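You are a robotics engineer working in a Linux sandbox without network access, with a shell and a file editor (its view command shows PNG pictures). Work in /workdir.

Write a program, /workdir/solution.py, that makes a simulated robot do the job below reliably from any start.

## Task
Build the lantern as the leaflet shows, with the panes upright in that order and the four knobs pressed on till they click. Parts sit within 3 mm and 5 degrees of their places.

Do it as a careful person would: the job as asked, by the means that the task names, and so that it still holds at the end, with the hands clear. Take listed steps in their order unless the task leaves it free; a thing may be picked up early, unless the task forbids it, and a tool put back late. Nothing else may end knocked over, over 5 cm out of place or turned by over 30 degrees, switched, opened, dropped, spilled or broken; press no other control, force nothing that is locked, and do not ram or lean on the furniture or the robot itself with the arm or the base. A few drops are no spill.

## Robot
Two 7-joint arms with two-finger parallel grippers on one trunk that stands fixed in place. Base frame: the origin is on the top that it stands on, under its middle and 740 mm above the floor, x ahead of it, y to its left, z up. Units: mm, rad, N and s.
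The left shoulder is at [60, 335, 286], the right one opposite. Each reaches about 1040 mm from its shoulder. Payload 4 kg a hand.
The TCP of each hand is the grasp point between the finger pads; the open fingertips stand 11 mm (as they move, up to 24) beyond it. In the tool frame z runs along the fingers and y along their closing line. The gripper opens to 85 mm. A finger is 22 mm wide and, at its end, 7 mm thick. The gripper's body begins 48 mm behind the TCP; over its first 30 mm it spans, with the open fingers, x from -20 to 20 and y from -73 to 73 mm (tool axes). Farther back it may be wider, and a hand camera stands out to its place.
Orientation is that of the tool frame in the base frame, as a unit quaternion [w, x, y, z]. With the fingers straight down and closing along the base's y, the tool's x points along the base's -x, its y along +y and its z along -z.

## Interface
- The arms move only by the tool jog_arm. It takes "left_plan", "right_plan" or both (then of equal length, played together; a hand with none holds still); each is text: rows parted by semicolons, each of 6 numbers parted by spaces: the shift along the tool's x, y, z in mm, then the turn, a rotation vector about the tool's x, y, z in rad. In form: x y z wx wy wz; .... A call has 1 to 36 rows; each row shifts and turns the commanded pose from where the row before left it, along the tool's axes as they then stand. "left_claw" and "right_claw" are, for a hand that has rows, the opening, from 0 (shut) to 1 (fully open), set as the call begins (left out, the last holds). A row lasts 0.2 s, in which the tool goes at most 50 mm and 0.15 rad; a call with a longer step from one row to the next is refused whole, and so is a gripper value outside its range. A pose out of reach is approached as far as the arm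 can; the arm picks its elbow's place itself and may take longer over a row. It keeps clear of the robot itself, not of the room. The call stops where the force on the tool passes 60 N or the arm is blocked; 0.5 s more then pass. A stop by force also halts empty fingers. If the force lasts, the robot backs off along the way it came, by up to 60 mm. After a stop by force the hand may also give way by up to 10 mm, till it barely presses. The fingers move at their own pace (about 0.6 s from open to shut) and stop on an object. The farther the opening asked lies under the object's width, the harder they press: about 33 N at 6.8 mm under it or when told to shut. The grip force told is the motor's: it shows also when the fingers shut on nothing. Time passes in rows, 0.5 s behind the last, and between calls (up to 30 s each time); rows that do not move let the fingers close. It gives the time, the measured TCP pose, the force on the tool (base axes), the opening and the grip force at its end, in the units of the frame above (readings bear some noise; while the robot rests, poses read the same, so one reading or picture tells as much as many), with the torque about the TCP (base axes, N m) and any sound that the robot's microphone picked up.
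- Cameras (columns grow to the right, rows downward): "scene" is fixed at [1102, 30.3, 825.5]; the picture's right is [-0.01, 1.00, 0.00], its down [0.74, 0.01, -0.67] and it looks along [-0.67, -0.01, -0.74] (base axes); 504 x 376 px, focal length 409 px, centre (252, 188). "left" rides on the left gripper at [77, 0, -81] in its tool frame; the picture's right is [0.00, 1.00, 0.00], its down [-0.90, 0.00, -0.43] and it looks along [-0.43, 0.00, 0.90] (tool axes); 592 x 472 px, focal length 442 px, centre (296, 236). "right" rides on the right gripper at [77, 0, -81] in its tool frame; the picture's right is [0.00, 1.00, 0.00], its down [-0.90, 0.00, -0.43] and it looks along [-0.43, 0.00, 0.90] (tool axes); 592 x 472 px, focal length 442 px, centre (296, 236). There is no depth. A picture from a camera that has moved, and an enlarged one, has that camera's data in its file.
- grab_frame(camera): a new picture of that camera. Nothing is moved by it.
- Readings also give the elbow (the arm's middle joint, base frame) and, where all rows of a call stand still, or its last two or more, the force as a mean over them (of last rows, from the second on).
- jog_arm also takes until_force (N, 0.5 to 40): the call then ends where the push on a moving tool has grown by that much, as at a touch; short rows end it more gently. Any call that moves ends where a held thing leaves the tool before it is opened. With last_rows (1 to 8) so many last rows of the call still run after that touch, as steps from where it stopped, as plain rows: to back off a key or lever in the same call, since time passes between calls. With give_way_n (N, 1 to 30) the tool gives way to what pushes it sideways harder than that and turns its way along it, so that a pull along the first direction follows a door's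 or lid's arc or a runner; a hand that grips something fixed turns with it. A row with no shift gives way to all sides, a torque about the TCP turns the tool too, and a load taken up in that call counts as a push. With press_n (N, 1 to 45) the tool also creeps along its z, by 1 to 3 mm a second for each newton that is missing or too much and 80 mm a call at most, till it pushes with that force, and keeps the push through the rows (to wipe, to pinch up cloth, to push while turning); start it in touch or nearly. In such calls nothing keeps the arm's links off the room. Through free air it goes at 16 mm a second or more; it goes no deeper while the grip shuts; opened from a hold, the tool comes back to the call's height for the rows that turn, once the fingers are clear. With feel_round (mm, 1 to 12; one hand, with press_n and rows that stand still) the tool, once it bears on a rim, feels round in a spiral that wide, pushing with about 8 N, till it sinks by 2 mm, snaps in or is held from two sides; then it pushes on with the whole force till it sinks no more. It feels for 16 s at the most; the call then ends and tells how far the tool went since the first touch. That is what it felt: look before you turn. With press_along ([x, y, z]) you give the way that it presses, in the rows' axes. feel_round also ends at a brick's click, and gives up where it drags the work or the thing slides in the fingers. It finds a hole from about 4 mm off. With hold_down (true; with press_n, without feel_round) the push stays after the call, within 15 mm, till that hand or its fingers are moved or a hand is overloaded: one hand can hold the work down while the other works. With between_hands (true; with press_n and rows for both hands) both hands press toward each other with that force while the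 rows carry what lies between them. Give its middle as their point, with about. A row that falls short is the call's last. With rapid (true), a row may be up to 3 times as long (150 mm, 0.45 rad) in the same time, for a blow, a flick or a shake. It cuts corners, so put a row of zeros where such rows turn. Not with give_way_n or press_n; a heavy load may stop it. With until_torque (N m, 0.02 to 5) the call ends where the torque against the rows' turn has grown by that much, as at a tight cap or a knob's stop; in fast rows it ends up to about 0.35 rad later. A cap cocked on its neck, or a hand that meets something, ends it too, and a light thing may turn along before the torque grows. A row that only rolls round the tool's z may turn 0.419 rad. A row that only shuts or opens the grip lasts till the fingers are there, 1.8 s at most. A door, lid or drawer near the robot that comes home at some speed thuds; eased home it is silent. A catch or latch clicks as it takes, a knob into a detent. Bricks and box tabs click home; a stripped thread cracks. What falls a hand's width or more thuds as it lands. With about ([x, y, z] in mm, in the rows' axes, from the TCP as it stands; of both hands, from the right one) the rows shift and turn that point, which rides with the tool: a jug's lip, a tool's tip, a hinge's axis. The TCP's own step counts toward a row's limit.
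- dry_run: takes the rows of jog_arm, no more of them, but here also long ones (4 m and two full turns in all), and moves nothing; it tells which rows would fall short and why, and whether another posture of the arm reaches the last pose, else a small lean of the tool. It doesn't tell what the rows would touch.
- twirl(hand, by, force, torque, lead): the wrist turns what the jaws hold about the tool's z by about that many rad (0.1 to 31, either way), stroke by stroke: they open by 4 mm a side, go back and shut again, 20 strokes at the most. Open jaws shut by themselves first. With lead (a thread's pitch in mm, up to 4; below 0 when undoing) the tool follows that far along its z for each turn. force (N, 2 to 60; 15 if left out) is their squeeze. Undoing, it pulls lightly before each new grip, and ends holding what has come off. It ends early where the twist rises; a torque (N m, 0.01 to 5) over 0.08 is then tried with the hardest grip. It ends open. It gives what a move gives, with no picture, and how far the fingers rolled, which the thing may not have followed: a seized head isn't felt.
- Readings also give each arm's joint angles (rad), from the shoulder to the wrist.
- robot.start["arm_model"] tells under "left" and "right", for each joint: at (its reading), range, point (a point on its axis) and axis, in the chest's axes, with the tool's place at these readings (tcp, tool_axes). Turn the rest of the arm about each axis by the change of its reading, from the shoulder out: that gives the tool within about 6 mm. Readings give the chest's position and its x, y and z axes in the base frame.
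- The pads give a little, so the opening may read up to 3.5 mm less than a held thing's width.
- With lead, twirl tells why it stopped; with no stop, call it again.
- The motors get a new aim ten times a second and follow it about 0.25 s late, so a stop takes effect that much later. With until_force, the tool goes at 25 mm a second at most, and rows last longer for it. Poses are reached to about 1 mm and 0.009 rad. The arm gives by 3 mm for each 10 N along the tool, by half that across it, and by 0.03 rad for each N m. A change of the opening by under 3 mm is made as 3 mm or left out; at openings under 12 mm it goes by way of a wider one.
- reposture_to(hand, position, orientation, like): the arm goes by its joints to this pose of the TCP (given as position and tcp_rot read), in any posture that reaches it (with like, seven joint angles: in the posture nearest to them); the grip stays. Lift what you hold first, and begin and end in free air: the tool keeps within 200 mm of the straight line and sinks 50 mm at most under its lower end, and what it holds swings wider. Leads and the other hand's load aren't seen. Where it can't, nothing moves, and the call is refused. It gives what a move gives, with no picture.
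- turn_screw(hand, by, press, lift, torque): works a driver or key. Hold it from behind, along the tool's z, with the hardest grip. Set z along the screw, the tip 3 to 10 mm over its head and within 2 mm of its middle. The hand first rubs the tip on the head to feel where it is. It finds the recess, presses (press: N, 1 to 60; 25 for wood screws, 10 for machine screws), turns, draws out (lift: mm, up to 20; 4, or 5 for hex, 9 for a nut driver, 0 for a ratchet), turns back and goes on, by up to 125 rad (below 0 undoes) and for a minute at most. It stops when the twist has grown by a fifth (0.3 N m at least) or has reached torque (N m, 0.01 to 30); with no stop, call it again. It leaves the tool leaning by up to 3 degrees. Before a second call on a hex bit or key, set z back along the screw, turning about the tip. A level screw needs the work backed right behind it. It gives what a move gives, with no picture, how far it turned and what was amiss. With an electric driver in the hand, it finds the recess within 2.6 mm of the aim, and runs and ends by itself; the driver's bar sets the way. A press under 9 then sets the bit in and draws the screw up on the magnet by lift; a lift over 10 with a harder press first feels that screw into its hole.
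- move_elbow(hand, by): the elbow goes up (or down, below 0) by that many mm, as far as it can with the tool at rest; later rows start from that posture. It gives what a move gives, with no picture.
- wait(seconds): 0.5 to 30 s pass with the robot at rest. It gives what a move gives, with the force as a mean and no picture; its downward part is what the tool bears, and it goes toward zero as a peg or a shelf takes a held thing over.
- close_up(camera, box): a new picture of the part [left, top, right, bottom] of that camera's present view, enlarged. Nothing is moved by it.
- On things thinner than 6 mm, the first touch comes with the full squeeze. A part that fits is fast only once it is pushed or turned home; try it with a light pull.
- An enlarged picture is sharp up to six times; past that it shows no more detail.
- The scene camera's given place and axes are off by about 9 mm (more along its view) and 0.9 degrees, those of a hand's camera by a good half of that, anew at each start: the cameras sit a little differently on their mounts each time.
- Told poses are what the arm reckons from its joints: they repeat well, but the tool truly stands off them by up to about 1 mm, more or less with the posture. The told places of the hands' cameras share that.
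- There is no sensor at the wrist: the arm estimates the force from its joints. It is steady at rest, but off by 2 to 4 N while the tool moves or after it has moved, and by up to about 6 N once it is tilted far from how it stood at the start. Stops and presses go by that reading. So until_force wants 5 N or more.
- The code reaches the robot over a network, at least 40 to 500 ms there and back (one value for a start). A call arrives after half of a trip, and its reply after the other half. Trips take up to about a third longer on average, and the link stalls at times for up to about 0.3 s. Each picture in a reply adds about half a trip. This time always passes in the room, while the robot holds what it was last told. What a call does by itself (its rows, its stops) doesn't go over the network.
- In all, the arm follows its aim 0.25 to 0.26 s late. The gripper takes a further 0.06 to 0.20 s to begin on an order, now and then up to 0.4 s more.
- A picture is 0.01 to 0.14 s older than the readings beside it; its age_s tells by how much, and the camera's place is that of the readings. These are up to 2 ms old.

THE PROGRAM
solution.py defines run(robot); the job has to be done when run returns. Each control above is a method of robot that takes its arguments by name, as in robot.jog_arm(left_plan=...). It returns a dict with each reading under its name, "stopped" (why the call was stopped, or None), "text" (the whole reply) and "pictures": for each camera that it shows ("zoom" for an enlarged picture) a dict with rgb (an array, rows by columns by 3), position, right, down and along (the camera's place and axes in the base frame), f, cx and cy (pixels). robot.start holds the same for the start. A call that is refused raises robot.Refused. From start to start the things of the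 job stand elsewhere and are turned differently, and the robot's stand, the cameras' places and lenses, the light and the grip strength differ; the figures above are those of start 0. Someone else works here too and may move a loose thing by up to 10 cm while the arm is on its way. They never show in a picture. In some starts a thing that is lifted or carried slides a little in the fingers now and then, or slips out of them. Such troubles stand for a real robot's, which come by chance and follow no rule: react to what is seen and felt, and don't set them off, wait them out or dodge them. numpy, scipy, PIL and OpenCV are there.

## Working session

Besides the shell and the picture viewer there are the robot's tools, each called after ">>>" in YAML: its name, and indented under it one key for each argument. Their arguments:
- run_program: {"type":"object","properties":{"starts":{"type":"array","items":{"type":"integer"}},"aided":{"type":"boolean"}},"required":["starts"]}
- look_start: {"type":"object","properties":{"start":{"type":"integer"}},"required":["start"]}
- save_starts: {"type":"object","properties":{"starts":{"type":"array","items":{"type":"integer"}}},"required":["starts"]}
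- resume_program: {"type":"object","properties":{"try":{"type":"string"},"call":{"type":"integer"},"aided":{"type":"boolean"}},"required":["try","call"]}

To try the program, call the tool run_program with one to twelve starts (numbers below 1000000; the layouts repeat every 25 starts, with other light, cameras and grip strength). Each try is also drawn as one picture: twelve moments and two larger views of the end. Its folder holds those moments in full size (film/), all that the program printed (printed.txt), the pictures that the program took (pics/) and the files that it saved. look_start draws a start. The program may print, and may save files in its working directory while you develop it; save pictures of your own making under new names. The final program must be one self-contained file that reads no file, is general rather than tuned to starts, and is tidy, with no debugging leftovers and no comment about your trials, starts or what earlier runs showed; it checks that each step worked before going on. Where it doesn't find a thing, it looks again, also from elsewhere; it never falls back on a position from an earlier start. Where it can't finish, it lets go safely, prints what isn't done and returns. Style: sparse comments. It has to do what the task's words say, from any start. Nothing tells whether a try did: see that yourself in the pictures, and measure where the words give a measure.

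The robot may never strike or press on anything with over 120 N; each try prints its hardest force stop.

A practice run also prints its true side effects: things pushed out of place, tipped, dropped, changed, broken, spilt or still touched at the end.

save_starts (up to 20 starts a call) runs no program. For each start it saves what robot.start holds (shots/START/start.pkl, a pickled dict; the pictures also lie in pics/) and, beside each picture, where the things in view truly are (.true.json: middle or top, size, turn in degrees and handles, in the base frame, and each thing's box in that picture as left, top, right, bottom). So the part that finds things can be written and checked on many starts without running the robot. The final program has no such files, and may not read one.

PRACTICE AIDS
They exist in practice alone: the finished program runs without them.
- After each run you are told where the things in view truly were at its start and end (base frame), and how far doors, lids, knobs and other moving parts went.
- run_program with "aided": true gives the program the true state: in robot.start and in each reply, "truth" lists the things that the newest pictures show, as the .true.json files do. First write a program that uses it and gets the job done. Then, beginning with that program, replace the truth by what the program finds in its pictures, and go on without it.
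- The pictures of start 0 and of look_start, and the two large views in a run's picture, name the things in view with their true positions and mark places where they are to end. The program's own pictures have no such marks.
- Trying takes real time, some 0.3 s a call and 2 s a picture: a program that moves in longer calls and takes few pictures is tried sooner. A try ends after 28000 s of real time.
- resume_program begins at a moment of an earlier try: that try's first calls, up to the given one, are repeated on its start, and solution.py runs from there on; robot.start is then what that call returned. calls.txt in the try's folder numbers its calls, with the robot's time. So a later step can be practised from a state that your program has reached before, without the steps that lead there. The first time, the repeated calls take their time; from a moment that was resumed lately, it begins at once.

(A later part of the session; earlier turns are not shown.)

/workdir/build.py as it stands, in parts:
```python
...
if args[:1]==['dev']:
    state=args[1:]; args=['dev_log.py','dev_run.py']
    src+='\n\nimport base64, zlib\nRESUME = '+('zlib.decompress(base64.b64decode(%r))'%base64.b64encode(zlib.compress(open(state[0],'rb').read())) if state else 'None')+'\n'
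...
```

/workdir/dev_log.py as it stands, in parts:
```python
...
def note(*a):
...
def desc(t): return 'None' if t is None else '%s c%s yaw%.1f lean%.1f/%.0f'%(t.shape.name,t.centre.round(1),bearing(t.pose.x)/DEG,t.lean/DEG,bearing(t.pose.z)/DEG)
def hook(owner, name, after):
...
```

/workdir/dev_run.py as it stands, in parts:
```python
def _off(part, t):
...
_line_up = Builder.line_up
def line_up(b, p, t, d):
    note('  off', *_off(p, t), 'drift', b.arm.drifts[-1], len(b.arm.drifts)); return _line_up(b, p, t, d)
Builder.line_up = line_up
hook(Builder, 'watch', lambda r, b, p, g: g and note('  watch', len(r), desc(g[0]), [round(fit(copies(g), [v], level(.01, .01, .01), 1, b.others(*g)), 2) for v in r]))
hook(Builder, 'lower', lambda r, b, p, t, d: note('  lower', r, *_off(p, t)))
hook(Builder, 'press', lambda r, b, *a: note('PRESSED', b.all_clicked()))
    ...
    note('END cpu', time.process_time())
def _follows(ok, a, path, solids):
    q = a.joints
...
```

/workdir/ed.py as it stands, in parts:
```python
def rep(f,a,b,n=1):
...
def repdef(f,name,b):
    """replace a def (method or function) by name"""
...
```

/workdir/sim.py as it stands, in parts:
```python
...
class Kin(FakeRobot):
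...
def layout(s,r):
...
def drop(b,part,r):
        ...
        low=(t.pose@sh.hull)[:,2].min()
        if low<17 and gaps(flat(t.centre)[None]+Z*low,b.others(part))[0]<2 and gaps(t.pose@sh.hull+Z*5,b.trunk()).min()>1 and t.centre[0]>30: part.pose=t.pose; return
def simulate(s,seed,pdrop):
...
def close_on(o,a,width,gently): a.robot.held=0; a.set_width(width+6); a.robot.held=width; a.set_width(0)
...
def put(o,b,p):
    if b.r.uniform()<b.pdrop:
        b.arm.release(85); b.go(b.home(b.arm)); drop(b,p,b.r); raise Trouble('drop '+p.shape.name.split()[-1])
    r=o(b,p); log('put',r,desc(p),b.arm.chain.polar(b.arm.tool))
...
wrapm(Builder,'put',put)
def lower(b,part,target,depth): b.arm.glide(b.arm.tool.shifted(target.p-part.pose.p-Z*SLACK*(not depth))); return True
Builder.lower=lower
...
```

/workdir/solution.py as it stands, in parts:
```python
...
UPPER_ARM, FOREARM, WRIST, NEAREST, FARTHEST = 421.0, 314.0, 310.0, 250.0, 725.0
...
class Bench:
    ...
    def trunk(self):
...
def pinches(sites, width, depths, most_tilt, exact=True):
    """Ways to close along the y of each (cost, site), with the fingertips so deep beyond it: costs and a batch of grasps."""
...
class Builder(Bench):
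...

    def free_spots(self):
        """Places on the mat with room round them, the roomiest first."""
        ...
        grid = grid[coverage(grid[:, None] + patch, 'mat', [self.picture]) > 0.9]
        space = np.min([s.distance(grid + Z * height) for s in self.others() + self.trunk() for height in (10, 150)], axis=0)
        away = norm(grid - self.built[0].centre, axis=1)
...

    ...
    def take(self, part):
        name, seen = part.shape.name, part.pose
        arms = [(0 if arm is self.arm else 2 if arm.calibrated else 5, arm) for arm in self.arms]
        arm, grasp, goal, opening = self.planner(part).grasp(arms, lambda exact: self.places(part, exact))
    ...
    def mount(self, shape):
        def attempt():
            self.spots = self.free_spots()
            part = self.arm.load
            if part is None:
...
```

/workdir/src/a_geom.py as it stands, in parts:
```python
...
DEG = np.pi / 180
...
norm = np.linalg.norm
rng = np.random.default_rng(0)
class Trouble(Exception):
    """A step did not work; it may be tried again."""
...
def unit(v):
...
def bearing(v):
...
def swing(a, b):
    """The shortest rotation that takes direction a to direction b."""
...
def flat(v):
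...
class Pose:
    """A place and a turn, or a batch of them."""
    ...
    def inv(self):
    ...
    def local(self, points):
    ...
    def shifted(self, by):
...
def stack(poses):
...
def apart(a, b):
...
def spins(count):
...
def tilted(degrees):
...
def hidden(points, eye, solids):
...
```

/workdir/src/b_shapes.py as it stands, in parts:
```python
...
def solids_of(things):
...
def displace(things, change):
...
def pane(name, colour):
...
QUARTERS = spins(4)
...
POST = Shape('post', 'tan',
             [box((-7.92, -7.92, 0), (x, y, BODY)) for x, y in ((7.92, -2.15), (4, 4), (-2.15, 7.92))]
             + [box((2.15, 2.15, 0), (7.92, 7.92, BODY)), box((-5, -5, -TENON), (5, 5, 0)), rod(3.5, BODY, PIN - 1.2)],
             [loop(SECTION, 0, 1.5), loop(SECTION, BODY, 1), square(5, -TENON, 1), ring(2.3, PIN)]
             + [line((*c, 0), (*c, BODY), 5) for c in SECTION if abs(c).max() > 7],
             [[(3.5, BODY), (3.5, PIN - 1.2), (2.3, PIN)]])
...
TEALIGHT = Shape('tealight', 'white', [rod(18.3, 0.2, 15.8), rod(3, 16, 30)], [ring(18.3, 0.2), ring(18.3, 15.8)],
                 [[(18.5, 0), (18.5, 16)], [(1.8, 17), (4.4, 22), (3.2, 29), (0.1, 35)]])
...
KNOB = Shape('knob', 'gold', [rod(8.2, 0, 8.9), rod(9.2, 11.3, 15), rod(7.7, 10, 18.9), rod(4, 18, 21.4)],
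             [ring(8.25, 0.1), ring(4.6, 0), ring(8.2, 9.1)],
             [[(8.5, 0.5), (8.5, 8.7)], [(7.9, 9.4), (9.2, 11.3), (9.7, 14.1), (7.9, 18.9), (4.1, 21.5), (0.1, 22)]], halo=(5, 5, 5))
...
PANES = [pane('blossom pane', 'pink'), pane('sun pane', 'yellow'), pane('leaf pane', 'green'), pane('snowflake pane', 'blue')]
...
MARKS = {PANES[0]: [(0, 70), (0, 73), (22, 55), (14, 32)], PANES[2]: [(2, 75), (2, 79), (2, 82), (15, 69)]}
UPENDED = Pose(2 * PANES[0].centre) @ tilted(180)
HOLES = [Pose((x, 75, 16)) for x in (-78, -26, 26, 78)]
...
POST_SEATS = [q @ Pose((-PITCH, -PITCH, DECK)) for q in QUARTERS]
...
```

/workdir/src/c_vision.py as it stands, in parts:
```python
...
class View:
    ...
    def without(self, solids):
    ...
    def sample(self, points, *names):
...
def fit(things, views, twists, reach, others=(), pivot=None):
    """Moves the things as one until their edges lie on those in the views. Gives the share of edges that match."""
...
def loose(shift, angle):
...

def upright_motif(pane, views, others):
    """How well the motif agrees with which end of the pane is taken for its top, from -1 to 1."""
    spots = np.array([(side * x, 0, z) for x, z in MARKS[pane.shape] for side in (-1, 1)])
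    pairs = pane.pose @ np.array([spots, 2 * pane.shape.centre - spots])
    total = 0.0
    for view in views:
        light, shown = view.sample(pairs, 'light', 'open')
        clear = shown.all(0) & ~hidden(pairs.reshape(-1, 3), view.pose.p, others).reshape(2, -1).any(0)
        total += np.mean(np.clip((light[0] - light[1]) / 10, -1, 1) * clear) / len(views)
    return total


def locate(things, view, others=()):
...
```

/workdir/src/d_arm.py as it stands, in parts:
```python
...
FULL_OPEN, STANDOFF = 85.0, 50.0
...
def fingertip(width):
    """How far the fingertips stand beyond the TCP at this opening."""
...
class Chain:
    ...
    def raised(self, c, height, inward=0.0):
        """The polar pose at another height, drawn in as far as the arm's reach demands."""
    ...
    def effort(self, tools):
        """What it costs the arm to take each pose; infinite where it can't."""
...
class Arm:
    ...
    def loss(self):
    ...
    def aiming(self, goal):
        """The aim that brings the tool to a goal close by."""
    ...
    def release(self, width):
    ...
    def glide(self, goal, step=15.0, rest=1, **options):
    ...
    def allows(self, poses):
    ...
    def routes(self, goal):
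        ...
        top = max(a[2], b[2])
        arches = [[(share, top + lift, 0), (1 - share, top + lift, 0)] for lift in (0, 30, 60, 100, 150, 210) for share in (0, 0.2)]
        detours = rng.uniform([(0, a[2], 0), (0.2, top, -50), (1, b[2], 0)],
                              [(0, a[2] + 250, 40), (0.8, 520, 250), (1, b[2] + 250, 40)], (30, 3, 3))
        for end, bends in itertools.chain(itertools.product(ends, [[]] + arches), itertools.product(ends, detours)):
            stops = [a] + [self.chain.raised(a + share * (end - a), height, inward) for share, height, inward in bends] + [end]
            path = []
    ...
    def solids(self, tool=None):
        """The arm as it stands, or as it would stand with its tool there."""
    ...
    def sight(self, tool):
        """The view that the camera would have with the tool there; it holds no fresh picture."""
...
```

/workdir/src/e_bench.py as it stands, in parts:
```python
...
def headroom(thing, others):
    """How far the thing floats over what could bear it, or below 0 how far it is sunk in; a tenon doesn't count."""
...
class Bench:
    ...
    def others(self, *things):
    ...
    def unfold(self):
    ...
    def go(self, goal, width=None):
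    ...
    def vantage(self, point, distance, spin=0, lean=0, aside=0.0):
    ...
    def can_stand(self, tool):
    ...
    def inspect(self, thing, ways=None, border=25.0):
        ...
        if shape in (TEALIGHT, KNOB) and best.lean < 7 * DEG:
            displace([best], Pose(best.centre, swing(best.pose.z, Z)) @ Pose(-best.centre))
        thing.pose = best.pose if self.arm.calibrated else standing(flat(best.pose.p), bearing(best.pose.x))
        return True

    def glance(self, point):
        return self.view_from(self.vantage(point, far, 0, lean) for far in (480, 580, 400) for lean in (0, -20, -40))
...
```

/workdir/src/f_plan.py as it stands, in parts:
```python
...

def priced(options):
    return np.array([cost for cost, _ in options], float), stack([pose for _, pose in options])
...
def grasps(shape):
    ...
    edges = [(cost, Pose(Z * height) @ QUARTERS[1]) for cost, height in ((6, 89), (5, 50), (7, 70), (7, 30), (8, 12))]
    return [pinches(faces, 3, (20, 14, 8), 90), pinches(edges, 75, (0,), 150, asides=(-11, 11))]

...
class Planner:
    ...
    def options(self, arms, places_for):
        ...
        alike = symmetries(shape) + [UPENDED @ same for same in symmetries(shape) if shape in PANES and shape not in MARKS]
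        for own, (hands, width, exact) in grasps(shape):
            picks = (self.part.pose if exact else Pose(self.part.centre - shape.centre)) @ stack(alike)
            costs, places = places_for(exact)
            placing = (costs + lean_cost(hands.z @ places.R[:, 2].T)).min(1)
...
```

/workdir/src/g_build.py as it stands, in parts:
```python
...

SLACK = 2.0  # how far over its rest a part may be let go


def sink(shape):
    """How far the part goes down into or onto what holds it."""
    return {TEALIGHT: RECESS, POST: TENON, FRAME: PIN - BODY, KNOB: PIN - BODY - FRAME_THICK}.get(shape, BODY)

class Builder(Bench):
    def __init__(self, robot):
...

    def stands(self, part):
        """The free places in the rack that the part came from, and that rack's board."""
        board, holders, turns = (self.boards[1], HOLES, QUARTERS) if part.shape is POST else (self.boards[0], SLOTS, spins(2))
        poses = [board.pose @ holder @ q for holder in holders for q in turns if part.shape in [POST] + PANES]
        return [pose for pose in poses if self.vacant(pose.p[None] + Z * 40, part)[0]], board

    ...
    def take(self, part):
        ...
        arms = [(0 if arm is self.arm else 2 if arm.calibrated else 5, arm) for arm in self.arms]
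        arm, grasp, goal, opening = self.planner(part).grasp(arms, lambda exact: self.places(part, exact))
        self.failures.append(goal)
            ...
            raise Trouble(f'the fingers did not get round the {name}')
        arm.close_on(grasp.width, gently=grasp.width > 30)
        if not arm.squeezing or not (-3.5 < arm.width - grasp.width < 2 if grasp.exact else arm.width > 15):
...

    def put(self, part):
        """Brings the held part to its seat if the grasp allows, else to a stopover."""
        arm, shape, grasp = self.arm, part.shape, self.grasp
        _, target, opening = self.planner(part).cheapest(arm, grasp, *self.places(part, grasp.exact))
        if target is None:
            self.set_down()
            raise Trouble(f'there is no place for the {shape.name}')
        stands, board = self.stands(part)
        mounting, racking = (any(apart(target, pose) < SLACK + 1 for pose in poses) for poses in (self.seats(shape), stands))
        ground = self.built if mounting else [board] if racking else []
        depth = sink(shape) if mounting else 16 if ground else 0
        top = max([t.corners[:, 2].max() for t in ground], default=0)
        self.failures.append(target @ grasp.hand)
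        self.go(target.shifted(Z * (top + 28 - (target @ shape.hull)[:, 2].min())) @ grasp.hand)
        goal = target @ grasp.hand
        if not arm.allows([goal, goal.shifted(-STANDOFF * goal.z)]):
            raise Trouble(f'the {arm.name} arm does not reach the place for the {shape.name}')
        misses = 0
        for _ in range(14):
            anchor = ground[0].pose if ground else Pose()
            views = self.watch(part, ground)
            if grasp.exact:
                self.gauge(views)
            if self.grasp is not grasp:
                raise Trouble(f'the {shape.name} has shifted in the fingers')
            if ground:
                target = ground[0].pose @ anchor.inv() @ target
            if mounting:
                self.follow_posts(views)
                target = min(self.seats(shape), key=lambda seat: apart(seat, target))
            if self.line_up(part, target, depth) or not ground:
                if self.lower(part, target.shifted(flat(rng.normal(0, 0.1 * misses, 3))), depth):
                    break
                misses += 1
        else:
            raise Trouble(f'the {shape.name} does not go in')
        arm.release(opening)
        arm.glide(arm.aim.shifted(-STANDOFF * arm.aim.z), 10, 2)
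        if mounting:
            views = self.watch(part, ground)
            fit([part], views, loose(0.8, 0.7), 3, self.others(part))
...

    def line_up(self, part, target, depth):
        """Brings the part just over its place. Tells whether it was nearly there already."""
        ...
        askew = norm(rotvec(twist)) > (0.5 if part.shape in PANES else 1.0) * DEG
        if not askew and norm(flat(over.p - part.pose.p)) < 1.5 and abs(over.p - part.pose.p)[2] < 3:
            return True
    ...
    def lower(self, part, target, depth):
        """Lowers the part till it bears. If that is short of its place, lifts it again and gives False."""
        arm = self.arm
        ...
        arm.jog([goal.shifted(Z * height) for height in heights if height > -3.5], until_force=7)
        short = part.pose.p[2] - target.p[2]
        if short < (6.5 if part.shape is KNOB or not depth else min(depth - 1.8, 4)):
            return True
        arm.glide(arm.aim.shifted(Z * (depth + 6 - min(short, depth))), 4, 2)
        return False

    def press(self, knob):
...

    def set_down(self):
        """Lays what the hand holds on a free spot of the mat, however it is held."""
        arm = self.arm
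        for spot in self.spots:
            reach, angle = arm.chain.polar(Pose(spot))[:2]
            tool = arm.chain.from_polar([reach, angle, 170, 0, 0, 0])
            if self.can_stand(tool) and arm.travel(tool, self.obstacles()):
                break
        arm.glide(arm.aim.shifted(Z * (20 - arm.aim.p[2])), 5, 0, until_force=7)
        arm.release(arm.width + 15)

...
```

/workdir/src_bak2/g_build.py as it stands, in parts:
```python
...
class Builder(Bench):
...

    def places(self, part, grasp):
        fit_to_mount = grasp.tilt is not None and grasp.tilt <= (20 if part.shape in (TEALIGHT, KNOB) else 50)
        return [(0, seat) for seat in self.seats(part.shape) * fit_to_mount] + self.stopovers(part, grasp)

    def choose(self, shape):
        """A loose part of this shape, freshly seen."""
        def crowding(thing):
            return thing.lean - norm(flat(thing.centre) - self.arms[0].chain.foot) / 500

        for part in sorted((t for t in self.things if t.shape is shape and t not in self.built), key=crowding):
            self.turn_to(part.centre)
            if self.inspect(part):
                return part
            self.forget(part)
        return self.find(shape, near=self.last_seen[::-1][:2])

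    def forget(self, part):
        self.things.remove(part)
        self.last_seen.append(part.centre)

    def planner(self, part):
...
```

View /workdir/v/a.png

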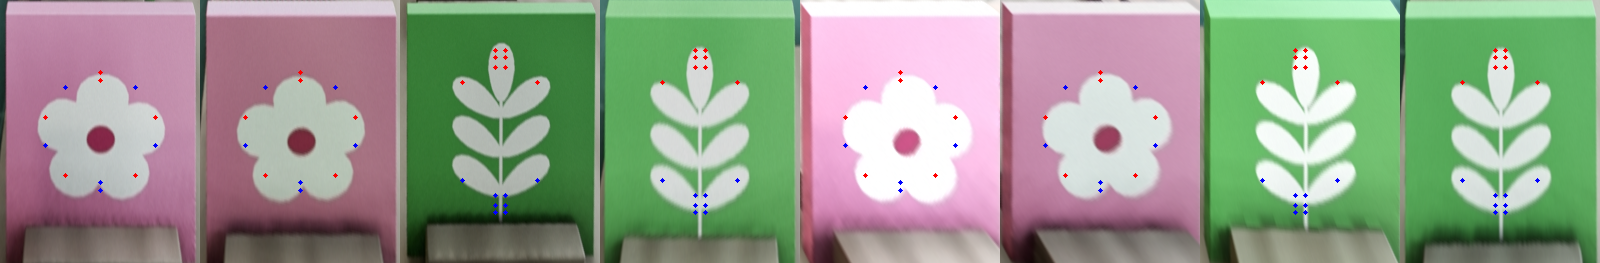

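```bash
cd /workdir && cat > /tmp/e5.py <<'E'
import sys; sys.path.insert(0,'/workdir')
from ed import *
repdef('c','upright_motif','''def upright_motif(pane, views, others):
    """How well the motif agrees with which end of the pane is taken for its top, from -1 to 1."""
    spots = np.array([(side * x, 0, z) for x, z in MARKS[pane.shape] for side in (-1, 1)])
    total = 0.0
    for view in views:
        face = spots + Y * 1.5 * np.sign(pane.pose.local(view.pose.p)[1])
        pairs = pane.pose @ np.array([face, UPENDED @ face])
        light, shown = view.sample(pairs, 'light', 'open')
        clear = shown.all(0) & ~hidden(pairs.reshape(-1, 3), view.pose.p, others).reshape(2, -1).any(0)
        total += np.mean(np.clip((light[0] - light[1]) / 10, -1, 1) * clear) / len(views)
    return total
''')
rep('e','''            displace([best], Pose(best.centre, swing(best.pose.z, Z)) @ Pose(-best.centre))
''','''            displace([best], Pose(best.centre, swing(best.pose.z, Z)) @ Pose(-best.centre))
        if shape in PANES:
            best.pose = best.pose.shifted(-Z * np.clip(headroom(best, solids_of(self.boards)), -2, 0) * (best.lean > 30 * DEG))
            best.pose = best.pose @ UPENDED if best.lean > 165 * DEG else best.pose
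''')
rep('g','''SLACK = 2.0  # how far over its rest a part may be let go
''','''SLACK = 2.0  # how far over its rest a part may be let go
SLIDE = 34.0  # a pane that is held by its edges slides the rest of the way down its grooves
# The leans (degrees) at which a round part may be set down for a new grasp, each with the cost of the work then left.
LEANS = {TEALIGHT: {0: 5, 15: 6, 30: 8, 45: 11, 135: 24}, KNOB: {0: 5, 15: 9, 60: 15, 85: 13, 150: 28}}
''')
rep('g','''class Builder(Bench):''','''def likeliest_hole(misses, sight):
    """Where a hole lies from where it was seen along the line of sight, given where a part has met its rim."""
    if not misses:
        return np.zeros(3)
    guesses = rng.normal(0, 0.55, (800, 3)) + np.outer(rng.normal(0, 1.4, 800), sight)
    weights = np.exp(-(guesses[:, 2] - np.clip(np.median(misses, axis=0)[2], -2, 2)) ** 2 / 2)
    for miss in misses:
        weights *= 1 - 0.85 * np.exp(-(norm(flat(guesses - miss), axis=1) / 0.7) ** 4)
    return flat(guesses[((norm(flat(guesses[:, None] - guesses), axis=2) < 0.6) @ weights).argmax()])


class Builder(Bench):''')
repdef('g','stands','''    def stands(self, part):
        """The poses in which a post would stand in a free hole of its board."""
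        poses = [self.boards[1].pose @ hole @ q for hole in HOLES for q in QUARTERS if part.shape is POST]
        return [pose for pose in poses if self.vacant(pose.p[None] + Z * 40, part)[0]]
''')
repdef('g','places','''    def places(self, part, grasp):
        """Where the part may be brought, with the costs: its seats, or stopovers that allow a better grasp."""
        shape = part.shape
        leans = LEANS.get(shape, {0: 5})
        if shape is POST:
            rests = [(14, tilted(90) @ q) for q in QUARTERS]
        elif shape in PANES:
            rests = [(25, tilted(90) @ q) for q in QUARTERS[1::2]]
        elif grasp.exact:
            rests = [(cost, tilted(angle)) for lean, cost in leans.items() for angle in {lean, -lean}]
        else:
            rests = [(np.interp(part.lean / DEG, list(leans), list(leans.values())), Pose())]
        options = []
        for (cost, rest), (rank, spot), yaw in itertools.product(rests, enumerate(self.spots), spins(12)):
            pose = Pose(spot + Z * (SLACK - (shape.hull @ rest.R[2]).min())) @ yaw @ rest
            options.append((cost + rank + 3 * pose.z @ unit(spot - self.arms[0].chain.foot), pose))
        options += [(8, pose) for pose in self.stands(part) if apart(pose, part.pose) > 20]
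        lift = SLACK if shape is KNOB else SLIDE * by_edges(grasp)
        return priced(options + [(0, seat.shifted(Z * lift)) for seat in self.seats(shape) if grasp.exact])
''')
rep('g',"lambda exact: self.places(part, exact)","lambda grasp: self.places(part, grasp)")
rep('f','''        for own, (hands, width, exact) in grasps(shape):
''','''        for own, kind in grasps(shape):
            hands, width, exact = kind
''')
rep('f',"places_for(exact)","places_for(kind)")
rep('f','''def priced(''','''def by_edges(grasp):
    return grasp.width > 60


def priced(''')
rep('g','''        arm.close_on(grasp.width, gently''','''        if by_edges(grasp):
            growth = (fingertip(grasp.width) - fingertip(opening)) * goal.z  # the fingers lengthen as they shut
            arm.glide(arm.aiming(goal.shifted(growth - Z * 4)), 0.8, until_force=6)
            arm.glide(arm.aim.shifted(-0.7 * growth), 2)
        arm.close_on(grasp.width, gently''')
repdef('g','put','''    def put(self, part):
        """Brings the held part to its seat if the grasp allows, else to a stopover. Tells whether it sits in its seat."""
        arm, shape, grasp = self.arm, part.shape, self.grasp
        _, target, opening = self.planner(part).cheapest(arm, grasp, *self.places(part, grasp))
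        if target is None:
            self.set_down()
            raise Trouble(f'there is no place for the {shape.name}')
        mounting, racking = (any(norm(flat(target.p - pose.p)) < 1 for pose in poses)
                             for poses in (self.seats(shape), self.stands(part)))
        ground = self.built if mounting else self.boards[1:] if racking else []
        top = max([t.corners[:, 2].max() for t in ground], default=0)
        goal = target @ grasp.hand
        self.failures.append(goal)
        self.go(goal.shifted(Z * (top + 28 - (target @ shape.hull)[:, 2].min())))
        if not arm.allows([goal, goal.shifted(-STANDOFF * goal.z)]):
            raise Trouble(f'the {arm.name} arm does not reach the place for the {shape.name}')
        self.insert(part, target, ground)
        arm.release(opening)
        arm.glide(arm.aim.shifted(-STANDOFF * arm.aim.z), 10, 2)
        if not mounting:
            return False
        part.pose = part.pose.shifted(-Z * SLIDE * by_edges(grasp))
        views = self.watch(part, ground)
        fit([part], views, loose(0.8, 0.7), 3, self.others(part))
        return fit([part], views, loose(0.4, 0.5), 1.5, self.others(part)) > 0.4 and self.sits(part)

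    def insert(self, part, target, ground):
        """Guides the held part by sight and touch into its place in the ground, or with no ground onto the mat."""
        grasp, misses = self.grasp, []
        depth = sink(part.shape) - SLIDE * by_edges(grasp) if ground else 0
        for _ in range(14):
            anchor = ground[0].pose if ground else Pose()
            views = self.watch(part, ground)
            if grasp.exact:
                self.gauge(views)
            if self.grasp is not grasp:
                raise Trouble(f'the {part.shape.name} has shifted in the fingers')
            if ground:
                target = ground[0].pose @ anchor.inv() @ target
            if ground is self.built:
                self.follow_posts(views)
                target = min(self.seats(part.shape), key=lambda seat: apart(seat, target)).shifted(Z * SLIDE * by_edges(grasp))
            hole = target.shifted(likeliest_hole(misses, unit(part.pose.p - views[0].pose.p)))
            if self.line_up(part, hole, depth, 3 if misses else 1.5) or not ground:
                rim = self.lower(part, hole, depth)
                if rim is None:
                    return
                misses.append(rim - target.p - Z * depth)
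        raise Trouble(f'the {part.shape.name} does not go in')
''')
rep('g',"def line_up(self, part, target, depth):","def line_up(self, part, target, depth, tolerance):")
rep('g',"norm(flat(over.p - part.pose.p)) < 1.5","norm(flat(over.p - part.pose.p)) < tolerance")
rep('g','''If that is short of its place, lifts it again and gives False."""''','''If that is short of its place, lifts it again and gives where it bore."""''')
rep('g','''        short = part.pose.p[2] - target.p[2]
        if short < (6.5 if part.shape is KNOB or not depth else min(depth - 1.8, 4)):
            return True
        arm.glide(arm.aim.shifted(Z * (depth + 6 - min(short, depth))), 4, 2)
        return False
''','''        rim = part.pose.p
        short = rim[2] - target.p[2]
        if short < (6.5 if not depth else 5 if part.shape is KNOB else min(depth - 1.8, 4)):
            return None
        arm.glide(arm.aim.shifted(Z * (depth + 6 - min(short, depth))), 4, 2)
        return rim
''')
repdef('g','set_down','''    def set_down(self):
        """Lays what the hand holds on a free spot of the mat, however it is held."""
        arm = self.arm
        tools = (Pose(spot + Z * 170, self.vantage(spot, 0, spin, lean).R)
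                 for lean in (0, -25) for spin in (0, 90, -90) for spot in self.spots)
        if not any(self.can_stand(tool) and self.travel(tool) for tool in tools):
            raise Trouble(f'there is no room to lay the {arm.load.shape.name} down')
        arm.glide(arm.aim.shifted(Z * (20 - arm.aim.p[2])), 5, 0, until_force=7)
        arm.release(arm.width + 15)
''')
rep('dev_run.py','''def line_up(b, p, t, d):''','''def line_up(b, p, t, d, tol):''')
rep('dev_run.py','''_line_up(b, p, t, d)''','''_line_up(b, p, t, d, tol)''')
rep('dev_run.py',"""note('  lower', r, *_off(p, t)))""","""note('  lower', r is None, *(_off(p, t) if r is None else [r - t.p - Z * d])))
hook(globals(), 'likeliest_hole', lambda r, m, s: m and note('  hole', r, 'last miss', m[-1], 'sight', s))""")
rep('sim.py',"(not depth))); return True","(not depth)))")
rep('dev_run.py','''def _follows(''','''DROPS = {}
_travel = Arm.travel
def travel(a, goal, solids, *x, **k):
    share = a.load and DROPS.get(a.load.shape.name, []) and DROPS[a.load.shape.name].pop(0)
    if not share: return _travel(a, goal, solids, *x, **k)
    def jog(poses, width=None):
        n = max(1, int(share * len(poses))); Arm.jog(a, poses[:n]); note('TROUBLE TESTDROP', desc(a.load))
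        Arm.jog(a, poses[n - 1:n] * 2 + poses[n:n + 2], a.width + 12); raise a.loss()
    a.jog = jog
    try: return _travel(a, goal, solids, *x, **k)
    finally: del a.jog
Arm.travel = travel
def _follows(''')
E
python3 /tmp/e5.py; cat build.py; python3 sim.py 0 1 2 3 4 5 seed=2 drop=0.25 | cut -c1-260
```

```text
import sys,glob,base64,zlib
src=''.join(open(f).read() for f in sorted(glob.glob('src/*.py')))
args=sys.argv[1:]
if args[:1]==['dev']:
    state=args[1:]; args=['dev_log.py','dev_run.py']
    src+='\n\nimport base64, zlib\nRESUME = '+('zlib.decompress(base64.b64decode(%r))'%base64.b64encode(zlib.compress(open(state[0],'rb').read())) if state else 'None')+'\n'
for f in args: src+='\n\n'+open(f).read()
open('solution.py','w').write(src)
compile(src,'solution.py','exec')
0 FAIL at 14: the right arm found no free way t1142 cpu67 maxplan1.5 takes 29 {'drop post': 1, 'drop pane': 1, 'noway': 27, 'str0.6': 14, 'drop knob': 1, 'right arm found no free way': 14}
1 FAIL at 4: drop post t645 cpu32 maxplan1.8 takes 18 {'drop post': 8, 'post stop': 8}
2 FAIL at 8: the leaf pane lies where no hand can take it t737 cpu50 maxplan2.9 takes 29 {'drop post': 5, 'post stop': 3, 'noway': 1, 'str0.6': 1, 'drop pane': 1, 'leaf pane stop': 2, 'leaf pane lies where no hand can take it': 12}
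3 ok t1208 cpu41 maxplan2.2 takes 27 {'str1.4': 1, 'drop pane': 4, 'noway': 5, 'right arm found no free way': 2, 'blossom pane stop': 1, 'sun pane stop': 3, 'str0.6': 3, 'leaf pane stop': 1, 'drop knob': 2, 'knob stop': 2}
4 FAIL at 5: drop post t965 cpu46 maxplan2.3 takes 26 {'drop tealight': 2, 'drop post': 10, 'post stop': 11}
5 ok t1416 cpu58 maxplan2.1 takes 32 {'drop tealight': 1, 'tealight stop': 1, 'drop post': 1, 'str1.4': 1, 'post stop': 1, 'drop pane': 3, 'snowflake pane stop': 5, 'noway': 3, 'left arm found no free way': 2, 'drop knob': 4, 'str0.6': 1, 'knob stop': 2}
```

```bash
cd /workdir && (python3 sim.py 0 seed=2 drop=0.25 v > /tmp/a0.txt &  python3 sim.py 2 5 seed=2 drop=0.25 v > /tmp/a2.txt; wait); tail -58 /tmp/a0.txt | head -9 | cut -c1-200; echo; grep "pane\|noway" /tmp/a2.txt | uniq | grep -v "stop$" | cut -c1-200 | sed 's/  */ /g' | head -50
```

```text
    right arm found no free way
    plan knob c[410.7  95.5  11.4] yaw134.0 lean150.0 right tilt 23 False [-12.27   0.    27.56] 30 [657.8    1.01  28.27  -0.21   0.33   0.56] 0.9s
    noway right [365.63   0.95 220.04  -0.02  -0.35   1.68] [674.06   1.02  74.46  -0.2    0.34   0.55]
    str0.6 [ 0.26  0.41 -0.92  1.9   0.62  0.72  1.12]
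    noway right [450.   -0.5 400.    0.    0.    0. ] [674.06   1.02  74.46  -0.2    0.34   0.55]
    right arm found no free way
    plan knob c[410.7  95.5  11.4] yaw134.0 lean150.0 right tilt 23 False [-12.27   0.    27.56] 37 [676.3    0.95  28.27  -0.11   0.38   0.28] 1.0s
    noway right [365.63   0.95 220.04  -0.02  -0.35   1.68] [694.73   0.95  74.46  -0.1    0.38   0.27]
    str0.6 [ 0.26  0.41 -0.92  1.9   0.62  0.72  1.12]

 noway right [275.3 -0.31 58.17 0.31 -0.42 -2.5 ] [621.09 -0.17 266.72 0.84 0.62 2.21]
 plan blossom pane c[ 666. -180. 58.5] yaw3.0 lean0.0 right tilt 0 True [-0. 0. 92.] 17 [624.07 0.24 101. 0. 0. -0.19] 0.2s
 put True blossom pane c[ 465.9 -120.6 69.5] yaw-153.0 lean0.0 [456.55 0.48 162. 0. 0. -0.01]
 plan sun pane c[ 672. -296. 58.5] yaw3.0 lean0.0 right tilt 0 True [-0. 0. 92.] 17 [612.74 0.06 101. 0. 0. -0. ] 0.1s
 put True sun pane c[ 447.6 -177.1 69.5] yaw117.0 lean0.0 [416.44 0.38 162. 0. 0. -1.48]
 plan leaf pane c[ 664. -122. 58.5] yaw3.0 lean0.0 right tilt 0 True [-0. 0. 92.] 17 [638.59 0.33 101. 0. 0. -0.28] 0.1s
 drop pane
 plan leaf pane c[ 669.8 -109.9 10.5] yaw-111.6 lean90.0 right tilt 90 True [ -0. -14.83 39. ] 85.0 [655.95 0.34 25.33 0. 0. -0.71] 0.4s
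 put False leaf pane c[ 450.5 -320. 1.5] yaw90.0 lean90.0 [400.93 0.02 61.16 0. 0. -0.02]
 plan leaf pane c[ 450.5 -320. 1.5] yaw90.0 lean90.0 right tilt 105 True [ -0. -17.17 95.79] 85.0 [424.36 0.02 18.67 0.01 0.26 -0.02] 0.5s
 put False leaf pane c[ 517.1 -324.7 1.5] yaw120.0 lean90.0 [498.09 0.06 61.84 -0.12 0.23 0.47]
 leaf pane lies where no hand can take it
2 FAIL at 8: the leaf pane lies where no hand can take it t737 cpu69 maxplan4.0 takes 29 {'drop post': 5, 'post stop': 3, 'noway': 1, 'str0.6': 1, 'drop pane': 1, 'leaf pane stop': 2, 'leaf pane lies 
 plan blossom pane c[524. 190. 58.5] yaw46.0 lean0.0 right tilt 7 True [ 0.52 0. 91.97] 17 [656.1 0.84 100.97 -0.01 -0.13 -0.04] 0.2s
 put True blossom pane c[455.6 18.6 69.5] yaw-164.0 lean0.0 [484.93 0.76 161.54 -0.06 -0.12 -0.48]
 plan sun pane c[608. 110. 58.5] yaw46.0 lean0.0 right tilt 7 True [ 0.52 0. 91.97] 17 [662.3 0.67 100.97 0.02 -0.13 0.13] 0.2s
 put True sun pane c[484.4 70.6 69.5] yaw-74.0 lean0.0 [563.48 0.68 161.54 0.12 -0.05 1.17]
 plan leaf pane c[482. 230. 58.5] yaw46.0 lean0.0 right tilt 7 True [ 0.52 0. 91.97] 17 [660.66 0.93 100.97 -0.02 -0.13 -0.13] 0.2s
 drop pane
 plan leaf pane c[494.5 212.7 10.5] yaw135.7 lean90.0 right tilt 105 True [ 0. 17.17 95.79] 85.0 [661.58 0.9 27.67 -0.03 -0.26 -0.1 ] 0.2s
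 drop pane
 plan leaf pane c[389.4 174.9 1.5] yaw116.9 lean90.0 left tilt 45 True [ -0. -18.26 91.71] 85.0 [563.96 -0.07 19.76 -0.4 0.68 -2.61] 0.3s
 put True leaf pane c[432.4 99.4 69.5] yaw-164.0 lean0.0 [299.98 0.09 180.23 -0.77 -0.15 1.76]
 plan snowflake pane c[566. 150. 58.5] yaw46.0 lean0.0 right tilt 7 True [ 0.52 0. 91.97] 17 [656.65 0.76 100.97 0.01 -0.13 0.05] 0.2s
 drop pane
 plan snowflake pane c[652.2 -62. 1.5] yaw-69.5 lean90.0 right tilt 90 True [ -0. -14.83 39. ] 85.0 [660.69 0.42 16.33 0. 0. -0.07] 1.0s
 put False snowflake pane c[457.1 -84.8 1.5] yaw120.0 lean90.0 [477.42 0.55 61.16 0. 0. -0.03]
 plan snowflake pane c[457.1 -84.8 1.5] yaw120.0 lean90.0 left tilt 90 True [ -0. -14.83 39. ] 85.0 [571.95 -0.82 16.33 0. 0. -1.79] 1.3s
 noway left [571.95 -0.82 41.16 0. 0. -1.79] [427.55 0.18 44.33 0. 0. 0.87]
 put False snowflake pane c[475.2 -82.9 1.5] yaw150.0 lean90.0 [583.11 -0.76 61.16 0. 0. 1.81]
 plan snowflake pane c[475.2 -82.9 1.5] yaw150.0 lean90.0 right tilt 90 True [ -0. -14.83 61. ] 85.0 [493.46 0.55 16.33 0. 0. -2.64] 1.2s
 put False snowflake pane c[315.3 97.1 1.5] yaw150.0 lean90.0 [486.19 1.03 61.16 0. 0. 0.02]
 plan snowflake pane c[315.3 97.1 1.5] yaw150.0 lean90.0 left tilt 90 True [ 0. 14.83 61. ] 85.0 [348.31 -0.77 16.33 0. 0. -1.32] 1.2s
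 put False snowflake pane c[457.1 -84.7 1.5] yaw-60.0 lean90.0 [571.73 -0.83 61.16 0. 0. -1.79]
 plan snowflake pane c[457.1 -84.7 1.5] yaw-60.0 lean90.0 left tilt 120 True [ -0. -18.34 52.11] 85.0 [628.32 -0.57 19.84 -0.46 0.24 1.09] 1.8s
 noway left [628.05 -0.57 44.83 -0.47 0.24 1.09] [553.38 0.3 47.84 -0.12 0.51 0.23]
 put False snowflake pane c[500. 390.5 1.5] yaw180.0 lean90.0 [500.09 0.49 58.13 -0.46 0.25 1.08]
 plan snowflake pane c[500. 390.5 1.5] yaw180.0 lean90.0 left tilt 45 True [ -0. -18.26 91.71] 85.0 [545.35 0.63 19.76 -0.63 0.46 -2.2 ] 0.2s
 put True snowflake pane c[403.6 47.4 69.5] yaw106.0 lean0.0 [636.63 -0.33 180.23 -0.45 0.64 0.61]
 noway right [331.31 0.64 109.38 0.01 -0.35 0.9 ] [530.74 0.4 74.41 0.35 0.18 -1.1 ]
5 ok t1410 cpu66 maxplan2.4 takes 33 {'drop tealight': 1, 'tealight stop': 1, 'drop post': 1, 'post stop': 1, 'drop pane': 3, 'snowflake pane stop': 5, 'noway': 3, 'left arm found no free way': 2, 'dr
```

```bash
cd /workdir && cat > tp.py <<'E'
# feasibility of edge-grip pane mounting per layout and side
import sys; sys.argv=sys.argv[:1]
from sim import *
for s in (2,5,8,13,24):
    r=np.random.default_rng(s); R=Kin(s); b=Builder(R); b.picture=b.scene.sight.without([x for a in b.arms for x in a.solids()])
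    b.unfold(); b.things=layout(s,r); b.built=b.things[:1]; b.boards=b.things[2:4]; b.unknown=0
    for p,seat in zip([t for t in b.things if t.shape is POST],POST_SEATS): p.pose=b.built[0].pose@seat; b.built.append(p)
    part=[t for t in b.things if t.shape is PANES[0]][0]; P=b.planner(part); print(s,'spots',b.free_spots())
    for k in range(4):
        seats=stack([x.shifted(Z*SLIDE) for x in b.seats(PANES[0])[2*k:2*k+2]]); out=[]
        for arm in b.arms:
            for tilt in (30,37.5,45,52.5):
                hand=Pose(Z*89)@QUARTERS[1]@tilted(180+tilt)@Pose((-11,0,-fingertip(75)))
                if hand.x[2]>0: hand=Pose(Z*89)@QUARTERS[1]@tilted(180-tilt)@Pose((-11,0,-fingertip(75)))
                g=Grasp(hand,75,True); T=seats@hand
                out.append('%s/%s'%(arm.chain.effort(T).min().round(),np.round(P.cheapest(arm,g,0,seats).cost)))
        print('  ',k,round(bearing(seats.y[0])/DEG),' '.join(out).replace('.0',''))
E
python3 tp.py
```

```text
2 spots [array([ 500., -320.,    0.]), array([ 440., -360.,    0.]), array([ 560., -360.,    0.])]
   0 117 1/1 1/1 2/2 3/3 2/2 3/3 3/3 5/5
   1 -153 2/2 3/3 4/4 7/inf 1/1 2/inf 2/inf 3/inf
   2 -63 1/1 1/1 2/2 3/3 2/2 2/2 3/inf 5/inf
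   3 27 1/1 2/2 4/inf inf/inf 1/2 2/inf 2/inf 3/inf
5 spots [array([500., -60.,   0.]), array([500., 440.,   0.]), array([300.,  80.,   0.])]
   0 106 1/1 2/2 2/2 3/3 2/2 2/2 2/2 4/4
   1 -164 2/2 2/inf 3/inf 4/inf 1/1 2/2 2/inf 3/inf
   2 -74 1/1 2/2 2/2 3/3 1/1 2/2 2/2 3/3
   3 16 2/2 2/inf 3/inf 4/inf 1/1 1/1 2/2 3/inf
8 spots [array([ 480., -120.,    0.]), array([540., -60.,   0.]), array([540., 380.,   0.])]
   0 133 1/1 1/1 2/2 3/3 2/2 3/3 4/4 6/6
   1 -137 2/2 3/3 4/4 6/inf 1/1 1/1 2/2 3/3
   2 -47 1/1 1/1 2/2 3/3 1/1 3/4 inf/inf inf/inf
   3 43 1/1 3/4 inf/inf inf/inf 1/1 1/1 2/2 3/3
13 spots [array([480., -60.,   0.]), array([540.,   0.,   0.]), array([480., 400.,   0.])]
   0 107 1/1 1/1 2/2 3/3 1/1 2/2 3/3 5/5
   1 -163 2/2 2/inf 3/inf 4/inf 1/1 1/1 2/3 3/inf
   2 -73 1/1 2/2 2/2 3/3 1/1 1/1 3/3 5/inf
   3 17 1/1 2/inf 2/inf 4/inf 1/1 1/1 2/2 3/3
24 spots [array([ 480., -320.,    0.]), array([ 560., -320.,    0.]), array([ 420., -380.,    0.])]
   0 97 1/1 1/1 2/2 3/3 2/2 2/2 3/3 4/4
   1 -173 2/2 3/3 4/4 7/inf 1/1 2/inf 2/inf 4/inf
   2 -83 1/1 1/1 2/2 3/3 2/2 2/2 3/inf 4/inf
   3 7 1/1 2/2 4/inf inf/inf 1/inf 2/inf 2/inf 3/inf
```

```bash
cd /workdir && cat > /tmp/e6.py <<'E'
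import sys; sys.path.insert(0,'/workdir')
from ed import *
rep('f',"pinches(edges, 75, (0,), 150","pinches(edges, 75, (-1.5,), 150")
rep('g',"def free_spots(self):","def free_spots(self, part):")
rep('g',"for s in self.others() + self.trunk() for height","for s in self.others(part) + self.trunk() for height")
rep('g',"""            self.spots = self.free_spots()
""","")
rep('g',"""        name, seen = part.shape.name, part.pose
""","""        name, seen, self.spots = part.shape.name, part.pose, self.free_spots(part)
""")
rep('d','''        arches = [[(share, top + lift, 0), (1 - share, top + lift, 0)] for lift in (0, 30, 60, 100, 150, 210) for share in (0, 0.2)]
        detours = rng.uniform([(0, a[2], 0), (0.2, top, -50), (1, b[2], 0)],
                              [(0, a[2] + 250, 40), (0.8, 520, 250), (1, b[2] + 250, 40)], (30, 3, 3))
''','''        arches = [[(share, top + lift), (1 - share, top + lift)] for lift in (0, 30, 60, 100, 150, 210) for share in (0, 0.2)]
        detours = rng.uniform([(0, a[2], -50, -80), (0.2, top, -50, 0), (1, b[2], -50, -80)],
                              [(0, a[2] + 250, 50, 80), (0.8, 520, 250, 0), (1, b[2] + 250, 50, 80)], (30, 3, 4))
''')
rep('d',"height, inward) for share, height, inward in bends]","*where) for share, *where in bends]")
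repdef('d','raised','''    def raised(self, c, height, inward=0.0, aside=0.0):
        """The polar pose at another height, drawn in at least as far as the arm's reach demands."""
        rise = height + WRIST * np.cos(norm(c[3:5])) - self.shoulder[2]
        reach = np.sqrt(max((FARTHEST - 15) ** 2 - rise ** 2, NEAREST ** 2))
        return np.r_[min(c[0] - inward, reach), c[1] + aside / c[0], height, c[3:]]
''')
rep('sim.py',"    if b.r.uniform()<b.pdrop:\n","    if not hasattr(p,'was') and setattr(p,'was',1) is None and b.r.uniform()<b.pdrop:\n")
rep('sim.py',"and t.centre[0]>30:","and t.centre[0]>30 and b.things[1].pose.local(t.centre)[2]>0:")
E
python3 /tmp/e6.py; (python3 sim.py $(seq 0 2 24) seed=2 drop=0.35 v > /tmp/a0.txt &  python3 sim.py $(seq 1 2 24) seed=2 drop=0.35 v > /tmp/a1.txt &) ; ls runs/020_start1/state*; grep STATE runs/020_start1/log.txt | head -7; python3 build.py dev; cat >> solution.py <<'E'
DROPS.update({'blossom pane': [0.45], 'sun pane': [0.25], 'leaf pane': [0.6], 'snowflake pane': [0.1], 'post': [0.4, 0, 0, 0, 0.7]})
E
```

```text
runs/020_start1/state0043.pkl
runs/020_start1/state0071.pkl
runs/020_start1/state0105.pkl
runs/020_start1/state0137.pkl
runs/020_start1/state0169.pkl
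runs/020_start1/state0209.pkl
runs/020_start1/state0237.pkl
runs/020_start1/state0264.pkl
runs/020_start1/state0292.pkl
runs/020_start1/state0319.pkl
runs/020_start1/state0346.pkl
runs/020_start1/state0426.pkl
runs/020_start1/state0465.pkl
runs/020_start1/state0504.pkl
runs/020_start1/state0543.pkl
[c43 t86 v12] STATE 1
[c71 t130 v21] STATE 2
[c105 t181 v33] STATE 3
[c137 t234 v43] STATE 4
[c169 t288 v53] STATE 5
[c209 t354 v67] STATE 6
[c237 t398 v76] STATE 7
```

>>> run_program:
  starts: [2,10,12,20]
  aided: true

```text
start 2: the program ran to its end; ended at 2098 s after 1176 calls; force stops 0; side effects: none; picture: runs/021_start2/film.png
truly, at the start (base frame, mm): lantern base middle [485.0, -158.0, 10.0], turned 27.0 degrees; battery tealight middle [343.0, -237.0, 34.0], turned -92.0 degrees; lantern post middle [172.0, -135.0, 69.0], turned 0.0 degrees; lantern post middle [224.0, -135.0, 69.0], turned 0.0 degrees; lantern post middle [276.0, -135.0, 69.0], turned 0.0 degrees; lantern post middle [328.0, -135.0, 69.0], turned 0.0 degrees; blossom pane middle [666.0, -180.0, 59.0], turned 3.0 degrees; sun pane middle [672.0, -296.0, 59.0], turned 3.0 degrees; leaf pane middle [664.0, -122.0, 59.0], turned 3.0 degrees; snowflake pane middle [669.0, -238.0, 59.0], turned 3.0 degrees; lantern frame middle [854.0, -296.0, 13.0], turned 74.0 degrees; lantern knob middle [136.0, -340.0, 9.0], turned 130.0 degrees; lantern knob middle [180.0, -199.0, 27.0], turned -159.0 degrees; lantern knob middle [224.0, -358.0, 11.0], turned 165.0 degrees; lantern leaflet middle [533.0, 41.0, 133.0], turned 0.0 degrees; lantern post board middle [250.0, -210.0, 8.0], turned 0.0 degrees
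truly, at the end (base frame, mm): lantern base middle [484.0, -158.0, 10.0], turned 27.0 degrees; battery tealight middle [483.0, -158.0, 33.0], turned -93.0 degrees; lantern post middle [502.0, -102.0, 73.0], turned -152.0 degrees; lantern post middle [465.0, -214.0, 73.0], turned 27.0 degrees; lantern post middle [427.0, -140.0, 73.0], turned -63.0 degrees; lantern post middle [540.0, -177.0, 73.0], turned 117.0 degrees; blossom pane middle [465.0, -120.0, 70.0], turned -153.0 degrees; sun pane middle [446.0, -177.0, 70.0], turned 117.0 degrees; leaf pane middle [455.0, -295.0, 2.0], turned -120.0 degrees; snowflake pane middle [670.0, -235.0, 59.0], turned 2.0 degrees; lantern frame middle [854.0, -297.0, 13.0], turned 74.0 degrees; lantern knob middle [136.0, -340.0, 9.0], turned 130.0 degrees; lantern knob middle [173.0, -52.0, 11.0], turned -107.0 degrees; lantern knob middle [180.0, -199.0, 27.0], turned -159.0 degrees; lantern knob middle [224.0, -358.0, 11.0], turned 165.0 degrees
Not done: the leaf pane slipped out of the fingers. Still to be mounted: leaf pane, snowflake pane, frame, knob, knob, knob, knob.

start 10: the program ran to its end; ended at 3351 s after 1674 calls; force stops 0; side effects: none; picture: runs/021_start10/film.png
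truly, at the start (base frame, mm): lantern base middle [514.0, -168.0, 10.0], turned 24.0 degrees; battery tealight middle [358.0, -348.0, 24.0], turned -175.0 degrees; lantern post middle [222.0, -135.0, 69.0], turned 0.0 degrees; lantern post middle [274.0, -135.0, 69.0], turned 0.0 degrees; lantern post middle [326.0, -135.0, 69.0], turned 0.0 degrees; lantern post middle [378.0, -135.0, 69.0], turned 0.0 degrees; blossom pane middle [724.0, -183.0, 59.0], turned 8.0 degrees; sun pane middle [739.0, -298.0, 59.0], turned 8.0 degrees; leaf pane middle [716.0, -125.0, 59.0], turned 8.0 degrees; snowflake pane middle [731.0, -240.0, 59.0], turned 8.0 degrees; lantern frame middle [902.0, -171.0, 14.0], turned -9.0 degrees; lantern knob middle [197.0, -306.0, 27.0], turned 36.0 degrees; lantern knob middle [266.0, -349.0, 11.0], turned 6.0 degrees; lantern knob middle [241.0, -218.0, 27.0], turned 110.0 degrees; lantern leaflet middle [550.0, 50.0, 133.0], turned 0.0 degrees; lantern post board middle [300.0, -210.0, 8.0], turned 0.0 degrees
truly, at the end (base frame, mm): lantern base middle [514.0, -168.0, 10.0], turned 24.0 degrees; battery tealight middle [514.0, -167.0, 33.0], turned -65.0 degrees; lantern post middle [429.0, -172.0, 27.0], turned -77.0 degrees; lantern post middle [569.0, -189.0, 73.0], turned 116.0 degrees; lantern post middle [458.0, -146.0, 73.0], turned -66.0 degrees; lantern post middle [458.0, -245.0, 8.0], turned -168.0 degrees; blossom pane middle [724.0, -183.0, 59.0], turned 8.0 degrees; sun pane middle [739.0, -298.0, 59.0], turned 8.0 degrees; leaf pane middle [716.0, -125.0, 59.0], turned 8.0 degrees; snowflake pane middle [731.0, -240.0, 59.0], turned 8.0 degrees; lantern frame middle [902.0, -171.0, 14.0], turned -9.0 degrees;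 lantern knob middle [197.0, -306.0, 27.0], turned 36.0 degrees; lantern knob middle [266.0, -349.0, 11.0], turned 6.0 degrees; lantern knob middle [187.0, -64.0, 11.0], turned -134.0 degrees; lantern knob middle [241.0, -218.0, 27.0], turned 110.0 degrees
Not done: the post lies where no hand can take it. Still to be mounted: post, post, blossom pane, sun pane, leaf pane, snowflake pane, frame, knob, knob, knob, knob.

start 12: the program ran to its end; ended at 6006 s after 2783 calls; force stops 0; side effects: none; picture: runs/021_start12/film.png
truly, at the start (base frame, mm): lantern base middle [462.0, -153.0, 10.0], turned -14.0 degrees; battery tealight middle [376.0, -268.0, 25.0], turned -165.0 degrees; lantern post middle [172.0, -135.0, 69.0], turned 0.0 degrees; lantern post middle [224.0, -135.0, 69.0], turned 0.0 degrees; lantern post middle [276.0, -135.0, 69.0], turned 0.0 degrees; lantern post middle [328.0, -135.0, 69.0], turned 0.0 degrees; blossom pane middle [700.0, -188.0, 59.0], turned 3.0 degrees; sun pane middle [707.0, -303.0, 59.0], turned 3.0 degrees; leaf pane middle [696.0, -130.0, 59.0], turned 3.0 degrees; snowflake pane middle [703.0, -246.0, 59.0], turned 3.0 degrees; lantern frame middle [849.0, -150.0, 14.0], turned -38.0 degrees; lantern knob middle [274.0, -276.0, 27.0], turned -75.0 degrees; lantern knob middle [217.0, -209.0, 27.0], turned 137.0 degrees; lantern knob middle [178.0, -47.0, 11.0], turned -109.0 degrees; lantern leaflet middle [445.0, 41.0, 133.0], turned -3.0 degrees; lantern post board middle [250.0, -210.0, 8.0], turned 0.0 degrees
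truly, at the end (base frame, mm): lantern base middle [462.0, -154.0, 10.0], turned -14.0 degrees; battery tealight middle [462.0, -154.0, 33.0], turned -144.0 degrees; lantern post middle [505.0, -175.0, 28.0], turned -166.0 degrees; lantern post middle [411.0, -184.0, 73.0], turned -14.0 degrees; lantern post middle [492.0, -204.0, 73.0], turned 76.0 degrees; lantern post middle [431.0, -103.0, 73.0], turned -104.0 degrees; blossom pane middle [700.0, -188.0, 59.0], turned 3.0 degrees; sun pane middle [707.0, -303.0, 59.0], turned 3.0 degrees; leaf pane middle [696.0, -130.0, 59.0], turned 3.0 degrees; snowflake pane middle [703.0, -246.0, 59.0], turned 3.0 degrees; lantern frame middle [849.0, -150.0, 14.0], turned -38.0 degrees; lantern knob middle [270.0, -276.0, 27.0], turned -75.0 degrees; lantern knob middle [214.0, -208.0, 27.0], turned 136.0 degrees; lantern knob middle [126.0, -293.0, 11.0], turned -170.0 degrees; lantern knob middle [178.0, -47.0, 11.0], turned -109.0 degrees
Not done: the right arm found no free way. Still to be mounted: post, blossom pane, sun pane, leaf pane, snowflake pane, frame, knob, knob, knob, knob.

start 20: the program ran to its end; ended at 607 s after 340 calls; force stops 0; side effects: none; picture: runs/021_start20/film.png
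truly, at the start (base frame, mm): lantern base middle [472.0, -206.0, 10.0], turned -4.0 degrees; battery tealight middle [380.0, -205.0, 24.0], turned 136.0 degrees; lantern post middle [177.0, -128.0, 69.0], turned -3.0 degrees; lantern post middle [229.0, -131.0, 69.0], turned -3.0 degrees; lantern post middle [281.0, -134.0, 69.0], turned -3.0 degrees; lantern post middle [333.0, -137.0, 69.0], turned -3.0 degrees; blossom pane middle [683.0, -164.0, 59.0], turned -5.0 degrees; sun pane middle [673.0, -280.0, 59.0], turned -5.0 degrees; leaf pane middle [689.0, -106.0, 59.0], turned -5.0 degrees; snowflake pane middle [678.0, -222.0, 59.0], turned -5.0 degrees; lantern frame middle [801.0, -190.0, 14.0], turned 9.0 degrees; lantern knob middle [96.0, -216.0, 11.0], turned -39.0 degrees; lantern knob middle [270.0, -261.0, 27.0], turned -155.0 degrees; lantern knob middle [253.0, -213.0, 27.0], turned 169.0 degrees; lantern leaflet middle [477.0, 50.0, 133.0], turned 0.0 degrees; lantern pane board middle [755.0, -199.0, 13.0], turned -5.0 degrees
truly, at the end (base frame, mm): lantern base middle [472.0, -206.0, 10.0], turned -4.0 degrees; battery tealight middle [471.0, -206.0, 33.0], turned 159.0 degrees; lantern post middle [433.0, -161.0, 73.0], turned -94.0 degrees; lantern post middle [427.0, -245.0, 73.0], turned -3.0 degrees; lantern post middle [511.0, -250.0, 73.0], turned 86.0 degrees; lantern post middle [372.0, -253.0, 8.0], turned 0.0 degrees; blossom pane middle [683.0, -164.0, 59.0], turned -5.0 degrees; sun pane middle [673.0, -280.0, 59.0], turned -5.0 degrees; leaf pane middle [689.0, -106.0, 59.0], turned -5.0 degrees; snowflake pane middle [678.0, -222.0, 59.0], turned -5.0 degrees; lantern frame middle [801.0, -190.0, 14.0], turned 9.0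 degrees; lantern knob middle [165.0, -40.0, 11.0], turned -154.0 degrees; lantern knob middle [96.0, -216.0, 11.0], turned -39.0 degrees; lantern knob middle [270.0, -261.0, 27.0], turned -154.0 degrees; lantern knob middle [252.0, -213.0, 27.0], turned 169.0 degrees
Not done: the post lies where no hand can take it. Still to be mounted: post, blossom pane, sun pane, leaf pane, snowflake pane, frame, knob, knob, knob, knob.
```

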